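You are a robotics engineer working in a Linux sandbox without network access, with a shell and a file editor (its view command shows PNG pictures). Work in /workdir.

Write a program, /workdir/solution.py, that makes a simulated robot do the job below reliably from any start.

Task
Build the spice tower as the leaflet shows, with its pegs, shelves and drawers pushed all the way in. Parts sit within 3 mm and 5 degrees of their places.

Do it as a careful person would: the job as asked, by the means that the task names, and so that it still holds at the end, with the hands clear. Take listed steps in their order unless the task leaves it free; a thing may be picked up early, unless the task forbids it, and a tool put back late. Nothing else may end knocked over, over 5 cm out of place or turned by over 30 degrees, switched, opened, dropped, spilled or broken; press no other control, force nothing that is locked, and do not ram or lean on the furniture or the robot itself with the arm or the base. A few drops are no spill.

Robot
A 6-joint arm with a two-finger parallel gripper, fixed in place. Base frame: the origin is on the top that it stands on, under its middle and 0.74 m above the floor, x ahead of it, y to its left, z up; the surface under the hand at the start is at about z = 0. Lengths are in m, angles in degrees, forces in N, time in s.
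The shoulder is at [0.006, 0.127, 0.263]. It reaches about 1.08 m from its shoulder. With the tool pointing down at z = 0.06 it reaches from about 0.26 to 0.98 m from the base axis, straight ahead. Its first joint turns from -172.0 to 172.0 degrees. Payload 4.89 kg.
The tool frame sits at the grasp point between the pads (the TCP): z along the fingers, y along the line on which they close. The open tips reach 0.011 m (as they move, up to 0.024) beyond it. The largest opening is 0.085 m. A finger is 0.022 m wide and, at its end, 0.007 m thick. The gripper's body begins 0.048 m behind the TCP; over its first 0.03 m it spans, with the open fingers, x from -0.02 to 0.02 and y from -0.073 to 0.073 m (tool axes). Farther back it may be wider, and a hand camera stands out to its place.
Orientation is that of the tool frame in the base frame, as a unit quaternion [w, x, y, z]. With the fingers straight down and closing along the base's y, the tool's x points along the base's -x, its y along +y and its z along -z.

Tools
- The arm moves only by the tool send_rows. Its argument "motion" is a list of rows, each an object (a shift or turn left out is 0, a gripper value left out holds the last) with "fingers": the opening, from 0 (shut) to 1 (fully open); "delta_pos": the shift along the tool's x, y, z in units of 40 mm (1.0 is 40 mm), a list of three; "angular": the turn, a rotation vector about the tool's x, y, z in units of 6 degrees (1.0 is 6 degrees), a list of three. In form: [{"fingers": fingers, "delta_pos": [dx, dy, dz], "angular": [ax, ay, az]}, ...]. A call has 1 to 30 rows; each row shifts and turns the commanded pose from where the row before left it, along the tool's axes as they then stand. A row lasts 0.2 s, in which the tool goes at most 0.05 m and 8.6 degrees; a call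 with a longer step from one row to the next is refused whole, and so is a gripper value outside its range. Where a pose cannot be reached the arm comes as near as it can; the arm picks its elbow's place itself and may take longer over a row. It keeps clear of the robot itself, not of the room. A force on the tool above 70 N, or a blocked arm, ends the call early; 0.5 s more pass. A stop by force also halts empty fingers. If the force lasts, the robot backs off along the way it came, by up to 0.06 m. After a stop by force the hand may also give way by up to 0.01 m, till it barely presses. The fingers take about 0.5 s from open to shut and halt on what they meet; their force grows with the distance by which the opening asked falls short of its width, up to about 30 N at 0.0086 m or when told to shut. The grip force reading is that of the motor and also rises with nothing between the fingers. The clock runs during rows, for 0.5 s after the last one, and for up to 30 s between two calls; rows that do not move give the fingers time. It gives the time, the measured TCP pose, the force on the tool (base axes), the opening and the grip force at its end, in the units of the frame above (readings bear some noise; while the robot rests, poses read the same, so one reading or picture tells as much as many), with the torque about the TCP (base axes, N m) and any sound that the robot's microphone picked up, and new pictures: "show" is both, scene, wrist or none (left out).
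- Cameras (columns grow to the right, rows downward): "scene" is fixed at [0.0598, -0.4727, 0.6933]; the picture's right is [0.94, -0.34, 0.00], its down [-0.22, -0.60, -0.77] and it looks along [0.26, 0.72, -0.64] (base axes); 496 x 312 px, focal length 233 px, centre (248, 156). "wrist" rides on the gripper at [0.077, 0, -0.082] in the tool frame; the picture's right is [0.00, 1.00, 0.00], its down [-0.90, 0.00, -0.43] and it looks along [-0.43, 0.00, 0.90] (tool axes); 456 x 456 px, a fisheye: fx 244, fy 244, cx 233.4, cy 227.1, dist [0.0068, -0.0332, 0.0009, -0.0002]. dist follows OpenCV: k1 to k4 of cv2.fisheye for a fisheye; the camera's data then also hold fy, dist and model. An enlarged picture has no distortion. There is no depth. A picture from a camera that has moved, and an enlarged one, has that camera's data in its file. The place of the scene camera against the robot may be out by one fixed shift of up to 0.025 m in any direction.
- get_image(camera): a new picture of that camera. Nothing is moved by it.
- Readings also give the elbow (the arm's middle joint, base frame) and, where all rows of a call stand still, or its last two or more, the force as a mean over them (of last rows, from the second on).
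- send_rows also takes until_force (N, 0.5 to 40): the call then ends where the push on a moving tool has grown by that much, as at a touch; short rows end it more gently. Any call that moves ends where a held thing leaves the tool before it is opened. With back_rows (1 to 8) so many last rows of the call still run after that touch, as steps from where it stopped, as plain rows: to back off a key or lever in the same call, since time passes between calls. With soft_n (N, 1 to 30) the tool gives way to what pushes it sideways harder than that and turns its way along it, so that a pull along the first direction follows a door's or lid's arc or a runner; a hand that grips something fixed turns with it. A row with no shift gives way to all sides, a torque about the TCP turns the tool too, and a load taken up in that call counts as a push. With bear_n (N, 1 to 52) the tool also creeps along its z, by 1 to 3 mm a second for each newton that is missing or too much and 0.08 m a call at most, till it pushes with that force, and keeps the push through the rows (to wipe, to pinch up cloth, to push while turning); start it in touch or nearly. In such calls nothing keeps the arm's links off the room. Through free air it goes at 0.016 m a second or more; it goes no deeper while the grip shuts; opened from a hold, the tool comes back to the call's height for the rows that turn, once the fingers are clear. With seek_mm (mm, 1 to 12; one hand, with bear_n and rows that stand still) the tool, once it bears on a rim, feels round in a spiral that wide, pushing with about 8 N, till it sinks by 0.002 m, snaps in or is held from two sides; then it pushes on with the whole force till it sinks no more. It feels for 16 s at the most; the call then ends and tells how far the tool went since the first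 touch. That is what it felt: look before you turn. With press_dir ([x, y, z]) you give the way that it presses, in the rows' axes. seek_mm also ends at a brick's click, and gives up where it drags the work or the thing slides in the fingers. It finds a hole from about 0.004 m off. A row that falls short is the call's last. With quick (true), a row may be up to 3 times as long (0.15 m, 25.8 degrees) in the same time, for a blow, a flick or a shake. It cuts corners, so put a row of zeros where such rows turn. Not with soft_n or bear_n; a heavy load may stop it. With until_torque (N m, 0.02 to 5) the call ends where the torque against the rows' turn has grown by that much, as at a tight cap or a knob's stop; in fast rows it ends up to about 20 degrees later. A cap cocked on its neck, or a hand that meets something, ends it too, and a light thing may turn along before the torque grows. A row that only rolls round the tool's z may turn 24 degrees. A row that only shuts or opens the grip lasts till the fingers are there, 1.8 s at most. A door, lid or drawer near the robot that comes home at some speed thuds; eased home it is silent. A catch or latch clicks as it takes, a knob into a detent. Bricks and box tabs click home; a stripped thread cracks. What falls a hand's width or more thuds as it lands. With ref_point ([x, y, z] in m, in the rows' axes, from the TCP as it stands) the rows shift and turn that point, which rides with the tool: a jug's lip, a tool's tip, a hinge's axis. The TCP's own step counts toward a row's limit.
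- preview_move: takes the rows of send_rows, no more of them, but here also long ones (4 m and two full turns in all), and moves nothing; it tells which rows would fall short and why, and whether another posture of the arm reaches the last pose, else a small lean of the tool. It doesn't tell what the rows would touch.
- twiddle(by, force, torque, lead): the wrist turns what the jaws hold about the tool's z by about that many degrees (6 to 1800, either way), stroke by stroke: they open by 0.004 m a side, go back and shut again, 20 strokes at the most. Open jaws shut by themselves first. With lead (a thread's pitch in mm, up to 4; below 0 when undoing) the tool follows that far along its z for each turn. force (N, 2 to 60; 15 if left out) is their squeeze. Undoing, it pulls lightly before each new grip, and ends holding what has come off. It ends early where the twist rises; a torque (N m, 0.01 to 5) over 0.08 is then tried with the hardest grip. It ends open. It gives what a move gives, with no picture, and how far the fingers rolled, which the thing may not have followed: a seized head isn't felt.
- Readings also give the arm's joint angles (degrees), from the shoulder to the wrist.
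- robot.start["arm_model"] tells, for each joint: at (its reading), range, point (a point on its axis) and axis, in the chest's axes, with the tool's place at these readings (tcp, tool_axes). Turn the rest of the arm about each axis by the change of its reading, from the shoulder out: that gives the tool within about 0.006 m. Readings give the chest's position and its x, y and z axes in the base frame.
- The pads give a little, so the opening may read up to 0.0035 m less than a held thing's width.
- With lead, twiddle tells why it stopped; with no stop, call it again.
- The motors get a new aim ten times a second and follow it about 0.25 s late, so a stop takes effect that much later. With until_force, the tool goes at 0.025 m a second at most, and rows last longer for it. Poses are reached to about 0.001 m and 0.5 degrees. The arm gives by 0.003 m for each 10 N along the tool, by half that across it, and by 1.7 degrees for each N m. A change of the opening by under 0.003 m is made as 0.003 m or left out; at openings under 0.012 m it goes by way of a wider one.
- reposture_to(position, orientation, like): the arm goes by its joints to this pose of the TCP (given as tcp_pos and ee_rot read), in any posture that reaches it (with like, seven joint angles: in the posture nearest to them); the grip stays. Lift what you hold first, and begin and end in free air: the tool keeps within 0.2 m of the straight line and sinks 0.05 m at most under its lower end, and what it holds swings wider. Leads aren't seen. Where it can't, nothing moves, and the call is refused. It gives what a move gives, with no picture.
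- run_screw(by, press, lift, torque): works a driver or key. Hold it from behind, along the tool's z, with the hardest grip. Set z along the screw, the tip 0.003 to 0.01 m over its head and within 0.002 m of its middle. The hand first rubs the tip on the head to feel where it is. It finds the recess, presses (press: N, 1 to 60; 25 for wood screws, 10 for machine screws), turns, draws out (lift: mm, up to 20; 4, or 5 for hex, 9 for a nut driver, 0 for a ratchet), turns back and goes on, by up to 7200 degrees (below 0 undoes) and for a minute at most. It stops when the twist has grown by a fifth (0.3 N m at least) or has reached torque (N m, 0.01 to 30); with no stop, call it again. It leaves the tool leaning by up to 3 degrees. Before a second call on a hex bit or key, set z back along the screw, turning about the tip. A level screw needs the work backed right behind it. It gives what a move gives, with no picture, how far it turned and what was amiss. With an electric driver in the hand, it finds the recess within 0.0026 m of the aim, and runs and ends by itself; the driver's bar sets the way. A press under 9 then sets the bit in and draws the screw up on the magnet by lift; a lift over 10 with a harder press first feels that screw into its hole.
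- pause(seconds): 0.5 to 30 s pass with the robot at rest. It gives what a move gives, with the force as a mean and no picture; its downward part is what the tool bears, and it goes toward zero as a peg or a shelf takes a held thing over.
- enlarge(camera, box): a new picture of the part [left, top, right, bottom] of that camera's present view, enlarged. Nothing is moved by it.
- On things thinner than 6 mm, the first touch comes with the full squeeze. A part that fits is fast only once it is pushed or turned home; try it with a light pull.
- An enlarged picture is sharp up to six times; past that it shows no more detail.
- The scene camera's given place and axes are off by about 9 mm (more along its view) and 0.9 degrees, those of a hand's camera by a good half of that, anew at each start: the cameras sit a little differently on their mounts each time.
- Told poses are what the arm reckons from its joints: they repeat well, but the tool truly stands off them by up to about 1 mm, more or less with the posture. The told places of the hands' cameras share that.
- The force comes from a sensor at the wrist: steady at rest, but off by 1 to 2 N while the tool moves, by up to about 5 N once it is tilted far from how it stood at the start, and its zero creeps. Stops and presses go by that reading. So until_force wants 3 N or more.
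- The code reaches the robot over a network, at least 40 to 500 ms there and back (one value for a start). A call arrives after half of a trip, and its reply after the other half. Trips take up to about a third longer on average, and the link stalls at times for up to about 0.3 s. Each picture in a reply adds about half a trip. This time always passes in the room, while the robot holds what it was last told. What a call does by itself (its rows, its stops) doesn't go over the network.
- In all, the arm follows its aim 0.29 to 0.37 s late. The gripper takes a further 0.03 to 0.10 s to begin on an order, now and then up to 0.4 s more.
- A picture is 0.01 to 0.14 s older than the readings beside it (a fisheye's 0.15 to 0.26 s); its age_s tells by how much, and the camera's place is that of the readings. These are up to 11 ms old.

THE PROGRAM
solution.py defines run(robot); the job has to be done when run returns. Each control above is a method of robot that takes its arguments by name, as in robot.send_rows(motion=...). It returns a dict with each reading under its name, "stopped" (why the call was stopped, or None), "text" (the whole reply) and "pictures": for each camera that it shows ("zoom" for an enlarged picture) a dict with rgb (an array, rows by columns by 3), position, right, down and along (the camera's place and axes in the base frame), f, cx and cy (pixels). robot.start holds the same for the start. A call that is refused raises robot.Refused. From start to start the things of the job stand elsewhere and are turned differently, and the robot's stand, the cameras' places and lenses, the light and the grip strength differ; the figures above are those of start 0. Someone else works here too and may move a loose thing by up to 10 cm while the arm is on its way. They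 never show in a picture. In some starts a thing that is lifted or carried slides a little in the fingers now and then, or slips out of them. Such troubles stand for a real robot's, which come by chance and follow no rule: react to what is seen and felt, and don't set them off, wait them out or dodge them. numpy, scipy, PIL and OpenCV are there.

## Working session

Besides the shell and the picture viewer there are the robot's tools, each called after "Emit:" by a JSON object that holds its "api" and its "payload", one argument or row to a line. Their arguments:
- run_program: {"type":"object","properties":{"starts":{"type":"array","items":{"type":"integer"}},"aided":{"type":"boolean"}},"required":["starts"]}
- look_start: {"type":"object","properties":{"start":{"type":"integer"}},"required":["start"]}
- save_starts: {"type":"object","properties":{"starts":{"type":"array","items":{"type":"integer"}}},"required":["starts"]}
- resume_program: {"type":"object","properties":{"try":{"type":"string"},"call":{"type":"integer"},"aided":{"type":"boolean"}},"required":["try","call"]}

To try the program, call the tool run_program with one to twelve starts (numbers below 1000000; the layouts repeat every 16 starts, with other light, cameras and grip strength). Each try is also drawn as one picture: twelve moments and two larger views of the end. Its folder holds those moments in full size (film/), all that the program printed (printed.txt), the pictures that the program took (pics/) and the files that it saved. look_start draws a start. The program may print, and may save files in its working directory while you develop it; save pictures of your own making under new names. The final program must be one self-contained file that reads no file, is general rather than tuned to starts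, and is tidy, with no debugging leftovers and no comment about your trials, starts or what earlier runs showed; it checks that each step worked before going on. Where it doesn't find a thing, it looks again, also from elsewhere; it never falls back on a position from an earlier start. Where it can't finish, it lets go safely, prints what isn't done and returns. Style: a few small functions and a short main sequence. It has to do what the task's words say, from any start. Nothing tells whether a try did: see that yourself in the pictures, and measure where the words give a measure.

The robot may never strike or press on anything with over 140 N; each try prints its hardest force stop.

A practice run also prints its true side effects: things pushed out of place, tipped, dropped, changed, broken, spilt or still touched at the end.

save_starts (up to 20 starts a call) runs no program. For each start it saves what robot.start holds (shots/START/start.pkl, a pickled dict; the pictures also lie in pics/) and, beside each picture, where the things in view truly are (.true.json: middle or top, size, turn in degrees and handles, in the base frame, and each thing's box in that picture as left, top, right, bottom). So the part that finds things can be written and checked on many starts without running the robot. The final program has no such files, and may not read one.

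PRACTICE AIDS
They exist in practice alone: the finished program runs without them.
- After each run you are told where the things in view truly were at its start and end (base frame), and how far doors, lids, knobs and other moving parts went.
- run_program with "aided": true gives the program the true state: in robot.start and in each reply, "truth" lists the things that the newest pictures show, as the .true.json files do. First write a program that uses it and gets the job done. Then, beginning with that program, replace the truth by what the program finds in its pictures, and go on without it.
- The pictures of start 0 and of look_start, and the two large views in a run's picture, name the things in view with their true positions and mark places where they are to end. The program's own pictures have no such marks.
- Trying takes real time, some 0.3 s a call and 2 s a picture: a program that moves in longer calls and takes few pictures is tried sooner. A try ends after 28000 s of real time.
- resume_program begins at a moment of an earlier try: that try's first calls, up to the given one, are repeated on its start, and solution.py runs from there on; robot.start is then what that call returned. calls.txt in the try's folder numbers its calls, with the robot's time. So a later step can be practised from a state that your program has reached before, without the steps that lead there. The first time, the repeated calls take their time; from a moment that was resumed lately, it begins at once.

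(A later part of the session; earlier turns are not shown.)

```bash
cd /workdir && wc -l src/*.py && cat src/a_geometry.py src/b_hand.py src/c_parts.py src/d_arm.py
```

```text
  148 src/a_geometry.py
   71 src/b_hand.py
  181 src/c_parts.py
  134 src/d_arm.py
  370 src/e_vision.py
  184 src/f_eyes.py
  181 src/g_plan.py
  115 src/h_handling.py
  195 src/i_job.py
 1579 total
"""Builds the spice tower: base, sides, top, pegs, shelves and drawers, in the leaflet's order.

Lengths are in mm and angles in degrees; a pose is a 4 x 4 matrix. Every thing is a union of
convex pieces. That one model serves to find it in the pictures, to measure it on the table and
in the hand, and to keep the arm clear of it.
"""
import itertools
from contextlib import suppress
from copy import copy
from dataclasses import dataclass, field, replace
from functools import lru_cache

import cv2
import numpy as np
from numpy.linalg import inv, norm
from scipy.optimize import least_squares
from scipy.spatial import ConvexHull
from scipy.spatial.transform import Rotation


class Setback(Exception):
    """A step did not work out and has to be looked at again."""


# ---------------------------------------------------------------- geometry

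def shift(x=0.0, y=0.0, z=0.0):
    pose = np.eye(4)
    pose[:3, 3] = x, y, z
    return pose


def step(change):
    """The pose that a shift and a rotation vector, six numbers, stand for."""
    pose = shift(*change[:3])
    pose[:3, :3] = cv2.Rodrigues(np.radians(np.array(change[3:], float)))[0]
    return pose


def turn(x=0.0, y=0.0, z=0.0):
    return step([0, 0, 0, x, y, z])


def between(start, end):
    """The six numbers that lead from one pose to another, in the axes of the first."""
    change = inv(start) @ end
    return np.r_[change[:3, 3], Rotation.from_matrix(change[:3, :3]).as_rotvec(degrees=True)]


def apply(pose, points):
    return np.asarray(points, float) @ pose[:3, :3].T + pose[:3, 3]


def unit(vectors):
    return vectors / (norm(vectors, axis=-1, keepdims=True) + 1e-12)


def outside(values, low, high):
    """How far the values lie beyond these bounds."""
    return values - np.minimum(np.maximum(values, low), high)


def heading(pose):
    return np.degrees(np.arctan2(pose[1, 0] - pose[0, 1], pose[0, 0] + pose[1, 1]))


def levelled(pose):
    """The pose set flat on the table."""
    return shift(*pose[:2, 3]) @ turn(z=heading(pose))


def box(*spans):
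    """Corners of a box. A span is a half width or a tuple of coordinates."""
    spans = [span if isinstance(span, tuple) else (-span, span) for span in spans]
    return np.array(list(itertools.product(*spans)), float)


def drum(*rings, sides=12):
    """Corners of a body of revolution about z, given as (radius, height) rings."""
    angles = np.arange(sides) * 2 * np.pi / sides
    return np.vstack([np.c_[r * np.cos(angles), r * np.sin(angles), np.full(sides, z)] for r, z in rings])


def hull(*corners):
    return np.vstack(corners)


def pair(*pieces):
    """The pieces together with their copies mirrored in x."""
    return [piece * [side, 1, 1] for piece in pieces for side in (1, -1)]


class Shape:
    """A union of convex pieces, with points and their directions along its true edges."""

    def __init__(self, pieces, spacing):
        hulls = [ConvexHull(piece) for piece in pieces]
        self.pieces, self.bounds = pieces, [(piece.min(0)[:, None], piece.max(0)[:, None]) for piece in pieces]
        self.planes = [np.unique(h.equations.round(6), axis=0) for h in hulls]
        self.corners = np.vstack(pieces)
        self.low, self.high = self.corners.min(0), self.corners.max(0)
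        self.middle, self.radius = (self.low + self.high) / 2, norm(self.high - self.low) / 2
        points, ways = [], []
        for piece, h in zip(pieces, hulls):
            for face, corner in itertools.product(range(len(h.simplices)), range(3)):
                other = h.neighbors[face, corner]
                if other > face and h.equations[face, :3] @ h.equations[other, :3] < 0.9999:
                    a, b = piece[np.delete(h.simplices[face], corner)]
                    count = max(1, round(norm(b - a) / spacing))
                    points += [a + (b - a) * (k + 0.5) / count for k in range(count)]
                    ways += [unit(b - a)] * count
        points, ways = np.array(points), np.array(ways)
        across = unit(np.cross(ways, [0.27, 0.53, 0.8]))
        ring = [points + 0.1 * (np.cos(a) * across + np.sin(a) * np.cross(ways, across))
                for a in np.arange(24) * np.pi / 12 + 0.01]
        filled = (self.distance(np.vstack(ring)) < 1e-4).reshape(24, -1).mean(0)
        true_edge = (abs(filled - 0.5) > 0.06) & (filled < 0.95)
        self.points, self.ways = points[true_edge], ways[true_edge]

    def distance(self, points):
        """How far the points are outside, at least; negative inside."""
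        nearest, columns = np.inf, np.ascontiguousarray(points.T)
        for (low, high), planes in zip(self.bounds, self.planes):
            by_planes = (planes[:, :3] @ columns + planes[:, 3:]).max(0)
            by_box = norm(outside(columns, low, high), axis=0)
            nearest = np.minimum(nearest, np.where(by_box > 0, np.maximum(by_planes, by_box), by_planes))
        return nearest

    def foot(self, pose):
        return apply(pose, self.corners)[:, 2].min()

    def set_on(self, pose, height):
        """The pose moved up or down till its lowest point is at the height."""
        return shift(z=height - self.foot(pose)) @ pose

    def hides(self, points, eye, grow):
        """Which of the points the shape, grown by a margin, hides from the eye."""
        def cuts(planes, some):
            slope = planes[:, :3] @ (eye - points[some]).T + 1e-9
            share = (grow - planes[:, :3] @ points[some].T - planes[:, 3:]) / slope
            return np.where(slope < 0, share, 0).max(0, initial=0) < np.where(slope > 0, share, 1).min(0, initial=1)

        hidden = cuts(np.c_[np.vstack([np.eye(3), -np.eye(3)]), np.r_[-self.high, self.low]], slice(None))
        if hidden.any():
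            hidden[hidden] = np.any([cuts(planes, hidden) for planes in self.planes], axis=0)
        return hidden


# ---------------------------------------------------------------- the robot's build

DOWN = turn(y=180)
LENS = shift(77, 0, -82) @ turn(y=-25.5)
SHOULDER = np.array([60.0, 0.0, 263.0])
UPPER_ARM, FOREARM, WRIST_OFFSET, WRIST_LINK, TOOL_LENGTH = 425, 392, 134, 100, 242
JOINT_RANGES = np.array([[-165, 165], [-45, 105], [10, 155], [-60, 265], [20, 160], [-172, 172]])


def fingertips(width):
    """How far the tips reach beyond the TCP at this opening."""
    return 11 + 0.922 * (np.sqrt(57 ** 2 - (width / 2 - 5) ** 2) - 42.9)


@lru_cache(maxsize=None)
def hand_shape(width, with_camera=True):
    tip, pad = fingertips(width), width / 2
    knuckle = (55 + width * 0.085, -63 - width * 0.28)
    finger = [box((pad, pad + 7), 11, (tip - 37.5, tip)),
              hull(box((pad + 7, pad + 13), 7.5, (tip - 6,)), box((pad + 7, pad + 14), 7.5, (tip - 38,))),
              hull(box((pad + 2, pad + 14), 7.5, (tip - 38,)), box((pad + 2, pad + 32), 7.5, (tip - 57, tip - 46))),
              hull(box((pad + 2, pad + 13), 19.5, (tip - 50, tip - 39)), box((7, 19), 19.5, (-83, -71))),
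              hull(box((pad + 19, pad + 32), 13.5, (tip - 57, tip - 46)),
                   box((knuckle[0] - 8, knuckle[0] + 8), 13.5, (knuckle[1] - 8, knuckle[1] + 8)))]
    body = [hull(box(20, 14, (-52,)), box(20, 38, (-80, -62))), drum((38, -72), (38, -145)), box((-60, -36), 24, (-175, -105))]
    camera = [hull(box((36,), 8, (-140, -120)), box((76,), 8, (-112, -96))), apply(LENS, box(16, 16, (-32, -5)))]
    return Shape([piece[:, [1, 0, 2]] for piece in pair(*finger)] + body + camera * with_camera, 6)


def pad_shape(width):
    """The faces that the bright plates behind the pads' rubber turn to the camera."""
    tip = fingertips(width)
    face = box((width / 2 + 1.3, width / 2 + 6.5), (11.1, 11.3), (tip - 37, tip - 2.9))
    return Shape([piece[:, [1, 0, 2]] for piece in pair(face)], 1)


def joints_for(pose):
    """The joint angles that put the TCP at the pose, or None if they are out of range."""
    along = pose[:3, 2]
    wrist = pose[:3, 3] - TOOL_LENGTH * along - SHOULDER
    if norm(wrist[:2]) < WRIST_OFFSET + 40:
        return None
    pan = np.arctan2(wrist[1], wrist[0]) - np.arcsin(WRIST_OFFSET / norm(wrist[:2]))
    outward, sideways = np.array([np.cos(pan), np.sin(pan), 0]), np.array([-np.sin(pan), np.cos(pan), 0])
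    link = unit(np.cross(along, sideways))
    far, high = (wrist - WRIST_LINK * link) @ outward, wrist[2] - WRIST_LINK * link[2]
    cosine = (far ** 2 + high ** 2 - UPPER_ARM ** 2 - FOREARM ** 2) / (2 * UPPER_ARM * FOREARM)
    elbow = np.arccos(np.clip(cosine, -1, 1))
    lift = np.arctan2(far, high) - np.arctan2(FOREARM * np.sin(elbow), UPPER_ARM + FOREARM * np.cos(elbow))
    joints = np.degrees([pan, lift, elbow, lift + elbow - np.arctan2(-link[2], link @ outward),
                         np.arccos(np.clip(along @ sideways, -1, 1)),
                         np.arctan2(pose[:3, 0] @ np.cross(link, along), -pose[:3, 0] @ link)])
    return joints if ((joints >= JOINT_RANGES[:, 0]) & (joints <= JOINT_RANGES[:, 1])).all() else None


def arm_frames(joints):
    """The frames of upper arm, forearm, wrist and tool at these joint angles."""
< truncated lines 261-347 >
...s(shift(z=186) @ ALONG_X, 12, 9, (45, -45, 60, -60, 30, -30, 75, -75), BOTH, play=8)
            + [grip for face in BOTH for grip in grips(turn(z=face) @ shift(2.5, 0, 183), 32, 0, [60], BOTH, play=14)
               + grips(turn(z=face) @ shift(4.5, 0, 183), 32, 0, [45], BOTH, play=14)
               + grips(turn(z=face) @ shift(0, 0, -14), 50, 2, [100], BOTH, play=12, final=False)],
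            entry=(0, 0, -17), floors=(0, 8, 24))

TOP = Kind(Shape(plate(58, 52, (0, 9.3), 16.6) + [drum((6, 9.3), (6, 22)), drum((6, 21), (11, 24), (11, 34), (7, 38))], 3),
           {'brown': box((-48, -20, 20, 48), (-42, -25, 25, 42), (0, 9.3))}, (shift(),),
           [grip for lean in (0, -15) for yaw in (0, 15, -15)
            for grip in grips(shift(z=29) @ turn(z=yaw), 22, 13, [lean], BOTH, play=20)]
           + [grip for yaw in range(0, 360, 45) for grip in grips(shift(z=29) @ turn(z=yaw), 22, 10, [-30], BOTH, 20, False)],
           entry=(0, 0, -36))

ALL_LEANS = range(-180, 180, 15)
PEG = Kind(Shape([box((-18.4, -4.3), 6.8, (0.5, 17.6)), hull(box((-4.3, 12), 5, (0, 9)), box((19,), 3.3, (2, 7)))], 1.5),
           {'black': hull(box((-15, -8), 3, (0.5, 17.6)), box((0, 5, 10), 2, (0, 9)), box((-15, -8), 6.8, (4, 13)),
                          box((0, 5, 10), 5, (4.5,)), box((19,), 1, (4.5,)))},
           (shift(), turn(x=90), turn(x=-90), turn(y=-90), turn(x=180), turn(y=24) @ turn(x=180)),
           [grip for x, z, bite, lean in ((-17, 9, 6, 0), (-17, 11, 4, -15), (-15, 11, 3, -30), (-14, 12, 3, -45))
            for grip in grips(shift(x, 0, z), 14, bite, [lean], BOTH, play=12)]
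           + grips(shift(0, 0, 4.5) @ ALONG_X, 38, -0.5, ALL_LEANS, BOTH, play=10, final=False)
           + [grip for bite in (1, -3.5) for roll, width in ((0, 14), (90, 18))
              for grip in grips(shift(-11.5, 0, 9) @ turn(x=roll), width, bite, ALL_LEANS, BOTH, play=10, final=False)],
           entry=(23, 0, 0), lift=1.5, pushed=12, pushes=pushes(shift(-19, 0, 5.5), 0, itertools.product((-10, -25, 0), BOTH)),
           drops=tuple(itertools.product((0, 3.5, 7), (0, 15, -15))))

SHELF = Kind(Shape([box(33.8, (-45.8, -38), 3.8), hull(box(30.5, (-38, 42), 3.8), box(28.7, (46,), 2))], 3),
             {'pale': box((-22, 0, 22), (-28, 0, 20, 38), 3.8), 'brown': box((-27, -9, 9, 27), (-42,), 3.8)}, (shift(),),
             grips(shift(0, -39, 0) @ ALONG_X, 68, 7, [-30, -20], play=12) + grips(shift(0, -37, 2) @ ALONG_X, 68, 1, [-22], play=12)
             + grips(shift(0, -10, 0) @ ALONG_X, 61.4, 2.5, [0], BOTH, play=14, final=False),
             entry=(0, 84, 0), lift=0.5, pushed=42, pushes=pushes(shift(y=-46) @ ALONG_X, 26, FROM_THE_FRONT), floors=(0, 8, 20))

KNOB = shift(z=16) @ turn(x=-90)
DRAWER = Kind(Shape([box(33.6, (-36.5, -28.8), (0.3, 47.5)), *pair(box((22.9, 26.1), (-28.8, 48.5), (0.3, 44.4))),
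                     box(22.9, (-28.8, 48.5), (0.3, 4.5)), hull(box(26.1, (48.5,), (0.3, 44.4)), box(24, (53.8,), (2, 42.2))),
                     apply(KNOB, drum((4, -47.3), (4, -36.5))), apply(KNOB, drum((8, -52.7), (8, -47.3)))], 3),
              {}, (shift(), turn(x=-90), turn(y=90), turn(y=-90), turn(y=180)),
              grips(shift(0, -34, 34) @ ALONG_X, 68, 12, [-35, -25], play=8)
              + grips(shift(0, -33, 34) @ ALONG_X, 68, 12, [0, -15, 15, 30], BOTH, play=8, final=False)
              + grips(shift(0, -33, 38), 8, 8, [0, -20, 20, -35, 35], BOTH, play=14, final=False)
              + grips(shift(0, 30, 32) @ ALONG_X, 53, 12, [0, 20, 35, -20], BOTH, play=12, final=False)
              + [grip for roll, reach, width in ((0, 10, 68), (90, 20, 47.5), (-90, 20, 47.5), (180, 10, 68))
                 for grip in grips(shift(0, -33, 24) @ turn(y=roll) @ shift(z=reach) @ ALONG_X, width, 8,
                                   [-45, -30, -60, 0, -90], BOTH, play=12, final=False)],
              entry=(0, 83, 0), lift=1.5, pushed=36, pushes=pushes(shift(0, -37, 18) @ ALONG_X, 26, FROM_THE_FRONT))

FRONT = hull(box((-28, -14, 0, 14, 28), (-33,), (0.3, 47.5)), box((-26, -16, 16, 26), (-36.5,), (8, 20)), box(33.6, (-33,), (8, 24, 40)))
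DRAWERS = {colour: replace(DRAWER, paint={colour: FRONT}) for colour in ('green', 'yellow', 'blue')}

SHEET = shift(0, -96, 2) @ turn(x=-30)
LEAFLET = Kind(Shape([apply(SHEET, box(210, (0, 3), (0, 302))), box(204, (-92, 95), (0, 2)),
                      *pair(hull(box((120, 122), (-90, 86), (2,)), box((120, 122), (22,), (200,))))], 10),
               {'white': apply(SHEET, hull(box(203, (0,), (8, 100, 200, 294)), box((-120, -40, 40, 120), (0,), (6, 296)))),
                'pale': hull(box((-200, -100, 0, 100, 200), (-112,), (0,)), box(228, (-90,), (0,)),
                             apply(SHEET, box(225, (0,), (100, 200)))),
                'brown': apply(SHEET, hull(box((130, 178), (0,), (42, 98)), box((-150,), (0,), (195,))))},
               grips=grips(SHEET @ shift(0, 1.5, 290), 3, 15, [0, -20, 20], BOTH, play=34), floors=(0,))

SLAB = box(125, 122.5, (0, 8))
GROUND = Shape([box(123, 120.5, (-40, 8))], 20)    # a board with the table under it
RACKS = {'panel board': Shape([box(x, (y - 15, y + 15), (8, 24)) for x in ((-72, -54), (34, 52)) for y in (40, 92)], 8),
         'drawer board': Shape(pair(box((35, 75), (56, 104), (8, 20))), 8)}
BOARDS = {name: Kind(Shape([SLAB, *rack.pieces], 8), {}) for name, rack in RACKS.items()}
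PACKED_BOARDS = {
    'panel board': Kind(Shape([SLAB] + [box((-91, 73), (y - 6, y + 6), (8, 94)) for y in (40, 92)], 8),
                        {'white': hull(box(117, (-110, -80, -50, -20, 10, 66, 115), (8,)), box((-80, -40, 0, 40, 80), (-115, 0, 115), (8,))),
                         'brown': box((-80, -50, -20, 10, 40, 65), (40, 92), (94,))}, floors=(0,)),
    'drawer board': Kind(Shape([SLAB, *pair(box((24, 86), (27, 119), (20, 28)))]
                               + [piece + (x, -63, 8) for piece in DRAWER.shape.pieces[:5] for x in (-89, -1)], 8),
                         {'white': hull(box(105, (20, 50, 80, 110), (8,)), box((0,), (30, 60, 90, 115), (8,)), box((50, 80, 115), (-115, -60, 0), (8,))),
                          'pale': box((-72, -38, 38, 72), (50, 80, 108), (28,))},
                         floors=(0,))}

ON_BOARD = {    # the parts that come on each board, and the spots of those that are held by its rack or tray
    'panel board': (('top', None), ('side', (-9, 40, 51)), ('side', (-9, 92, 51)), ('peg', None), ('peg', None)),
    'drawer board': (('shelf', (-55, 73, 24)), ('shelf', (55, 73, 24)),
                     ('blue drawer', (-89, -63, 32)), ('green drawer', (-1, -63, 32)), ('yellow drawer', None))}

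STAND = Kind(Shape([box((-135, 155), (-220, 155), (0, 100)), box((-135, -65), (-210, -140), (100, 1200))], 100), {})

PLAN = [('side', SIDE, shift(-33, 0, 26)), ('side', SIDE, shift(33, 0, 26) @ turn(z=180)),
        ('top', TOP, shift(z=190)),
        ('peg', PEG, shift(-35, 0, 200)), ('peg', PEG, shift(35, 0, 200) @ turn(z=180)),
        ('shelf', SHELF, shift(0, -5, 79)), ('shelf', SHELF, shift(0, -5, 137)),
        *[(f'{colour} drawer', DRAWERS[colour], shift(0, -14, z)) for colour, z in zip(DRAWERS, (26, 83, 141))]]


@lru_cache(maxsize=None)
def assembly(count):
    """The base with so many parts of the plan in their places, as one kind of thing."""
    parts = [(BASE, shift())] + [(kind, place) for _, kind, place in PLAN[:count]]
    return Kind(Shape([apply(place, piece) for kind, place in parts for piece in kind.shape.pieces], 3),
                {'brown': np.vstack([apply(place, kind.paint['brown']) for kind, place in parts[:4]])}, floors=(0,))


class Tower:
    """The base, and the parts that are in it with their poses against it."""

    def __init__(self, base):
        self.base, self.parts = base, {}
        self.done = 0    # so many steps of the plan have been seen to be done

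    def stand_at(self, pose):
        self.base.pose = pose
        for thing, place in self.parts.items():
            thing.pose = pose @ place

    def add(self, thing):
        self.parts[thing] = inv(self.base.pose) @ thing.pose
# ---------------------------------------------------------------- moving

SAFE_HEIGHT, ELBOW_ROOM = 300, 220    # below that height the arm stays so near to the things of the job
HUB = shift(520, -150, 520) @ turn(z=-15) @ DOWN


class Arm:
    """Moves the tool clear of the things it knows of, and keeps track of what it holds."""

    def __init__(self, robot):
        self.robot, self.reply = robot, robot.start
        self.aim = self.pose
        self.things = [Thing('stand', STAND, shift())]
        self.load = self.grip = self.hold = None    # the held thing, its grip, and its pose in the tool frame

    @property
    def pose(self):
        pose = shift(*np.multiply(self.reply['tcp_pos'], 1000))
        pose[:3, :3] = Rotation.from_quat(np.roll(self.reply['ee_rot'], -1)).as_matrix()
        return pose

    @property
    def width(self):
        return self.reply['grip_width'] * 1000

    @property
    def force(self):
        return np.array(self.reply['contact_force'])

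    def known(self, *but):
        """The things that lie about in known places."""
        return [thing for thing in self.things if not thing.lost and thing not in (self.load, *but)]

    def clearance(self, pose, width=None, ignore=None, laden=False):
        """The least gap between the robot at this tool pose and the things, safety margins taken off."""
        joints = joints_for(pose)
        if joints is None:
            return -np.inf
        hand = hand_shape(round(self.width if width is None else width))
        frames = arm_frames(joints)
        points = [apply(pose, hand.points)] + [apply(frames[k], centres) for k, centres, _ in ARM_BALLS]
        margins = [0.5 + 0.06 * (hand.high[2] - hand.points[:, 2])] + [np.full(len(c), r + 15) for _, c, r in ARM_BALLS]
        if laden and self.load:
            points.append(apply(pose @ self.hold, self.load.kind.shape.points[::3]))
            margins.append(np.zeros(len(points[-1])))
        points, margins = np.vstack(points), np.concatenate(margins)
        gap, astray = min(50, (points[:, 2] - margins).min()), points[:, 2] - margins < SAFE_HEIGHT
        if gap < -5:
            return gap
        for thing in self.things:
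            shape, local = thing.kind.shape, thing.pose[:3, :3].T @ (points - thing.pose[:3, 3]).T
            beyond = outside(local, shape.low[:, None], shape.high[:, None])
            astray &= norm(thing.pose[:2, :3] @ beyond, axis=0) + margins > ELBOW_ROOM
            near = norm(beyond, axis=0) - margins < max(gap, 0.1)
            if thing not in (self.load, ignore) and near.any():
                gap = min(gap, (shape.distance(local.T[near]) - margins[near]).min())
        return min(gap, (points[astray, 2] - margins[astray] - SAFE_HEIGHT).min(initial=gap))

    def follow(self, poses, rest=2, **options):
        """Sends the poses as rows and rests for some more. False if the motion was stopped on the way."""
        poses = [*poses, *[poses[-1]] * rest]
        for rows in np.array_split(poses, -(-len(poses) // 30)):
            changes = [between(a, b).round(4) for a, b in zip([self.aim, *rows], rows)]
            self.reply = self.robot.send_rows(
                motion=[{'delta_pos': list(c[:3] / 40), 'angular': list(c[3:] / 6)} for c in changes], **options)
            error = between(rows[-1], self.pose)    # rows add up unseen, so the reckoned aim is drawn to the readings
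            self.aim = rows[-1] @ step(error * (1 if self.reply['stopped'] or norm(error) > 1.2 else 0.4))
            if self.load and (self.width < 1.5 or 'left the tool' in (self.reply['stopped'] or '')):
                thing = self.release()
                thing.pose, thing.lost = thing.kind.shape.set_on(thing.pose, 0), True
                raise Setback(f'the {thing.name} slipped out of the fingers')
            if self.reply['stopped']:
                return False
        return True

    def slide(self, goal, speed=100, **options):
        """Goes straight to the goal, at the speed in mm/s."""
        change = between(self.aim, goal)
        count = int(max(norm(change[:3]) * 5 / speed, norm(change[3:]) / 5)) + 1
        return self.follow([self.aim @ step(change * (k + 1) / count) for k in range(count)], **options)

    def way_to(self, goal):
        """The lowest way to the goal that is well clear of everything, else the clearest; None if there is none."""
        enough = min(self.clearance(self.aim, laden=True), self.clearance(goal, laden=True), 33) - 3
        best, best_gap = None, min(enough, 0)
        for height, detour in [(height, []) for height in (0, 100, 170, 240, 310, 380, 450, 520)] + [(380, [HUB]), (520, [HUB])]:
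            way = joint_way([self.aim, raised(self.aim, height), *detour, raised(goal, height), goal])
            gap = min((self.clearance(pose, laden=True) for pose in way), default=-np.inf)
            if gap > best_gap + 8 * (bool(detour) and best is not None):
                best, best_gap = way, gap
            if gap >= enough:
                break
        return best

    def travel(self, goal, way=None):
        way = way or self.way_to(goal)
        if not way:
            raise Setback('there is no clear way for the arm')
        if not self.follow(way):
            raise Setback(f"the arm was stopped on its way: {self.reply['stopped']}")

    def fingers(self, opening):
        self.reply = self.robot.send_rows(motion=[{'fingers': min(opening / 85, 1)}])

    def release(self):
        """Takes note that the load is no longer held, and gives it."""
        thing, self.load = self.load, None
        thing.pose = self.pose @ self.hold
        return thing


def raised(pose, height):
    """The pose lifted to the height, and drawn in towards the shoulder as far as it needs to be."""
    lifted = shift(z=max(0, height - pose[2, 3])) @ pose
    inward = unit((SHOULDER - pose[:3, 3]) * [1, 1, 0])
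    options = (shift(*inward * distance) @ lifted for distance in range(0, 300, 25))
    return next((option for option in options if joints_for(option) is not None), pose)


def joint_way(poses):
    """Tool poses, a row apart, along straight lines in joint space; it starts and ends gently."""
    knots = [joints_for(pose) for pose in poses]
    if any(knot is None for knot in knots):
        return []
    joints = np.vstack([np.linspace(a, b, 2 + int(abs(b - a).max() / 6)) for a, b in zip(knots, knots[1:])])
    tools = [arm_frames(q)[3] for q in joints]
    changes = np.array([between(a, b) for a, b in zip(tools, tools[1:])])
    effort = np.r_[0, np.cumsum(np.maximum(norm(changes[:, :3], axis=1) / 42, norm(changes[:, 3:], axis=1) / 7.2))]
    paces = np.ones(int(effort[-1]) + 3)
    paces[[0, -1]] = 0.5
    marks = np.cumsum(paces) / paces.sum() * effort[-1]
    return [arm_frames([np.interp(mark, effort, column) for column in joints.T])[3] for mark in marks]
```

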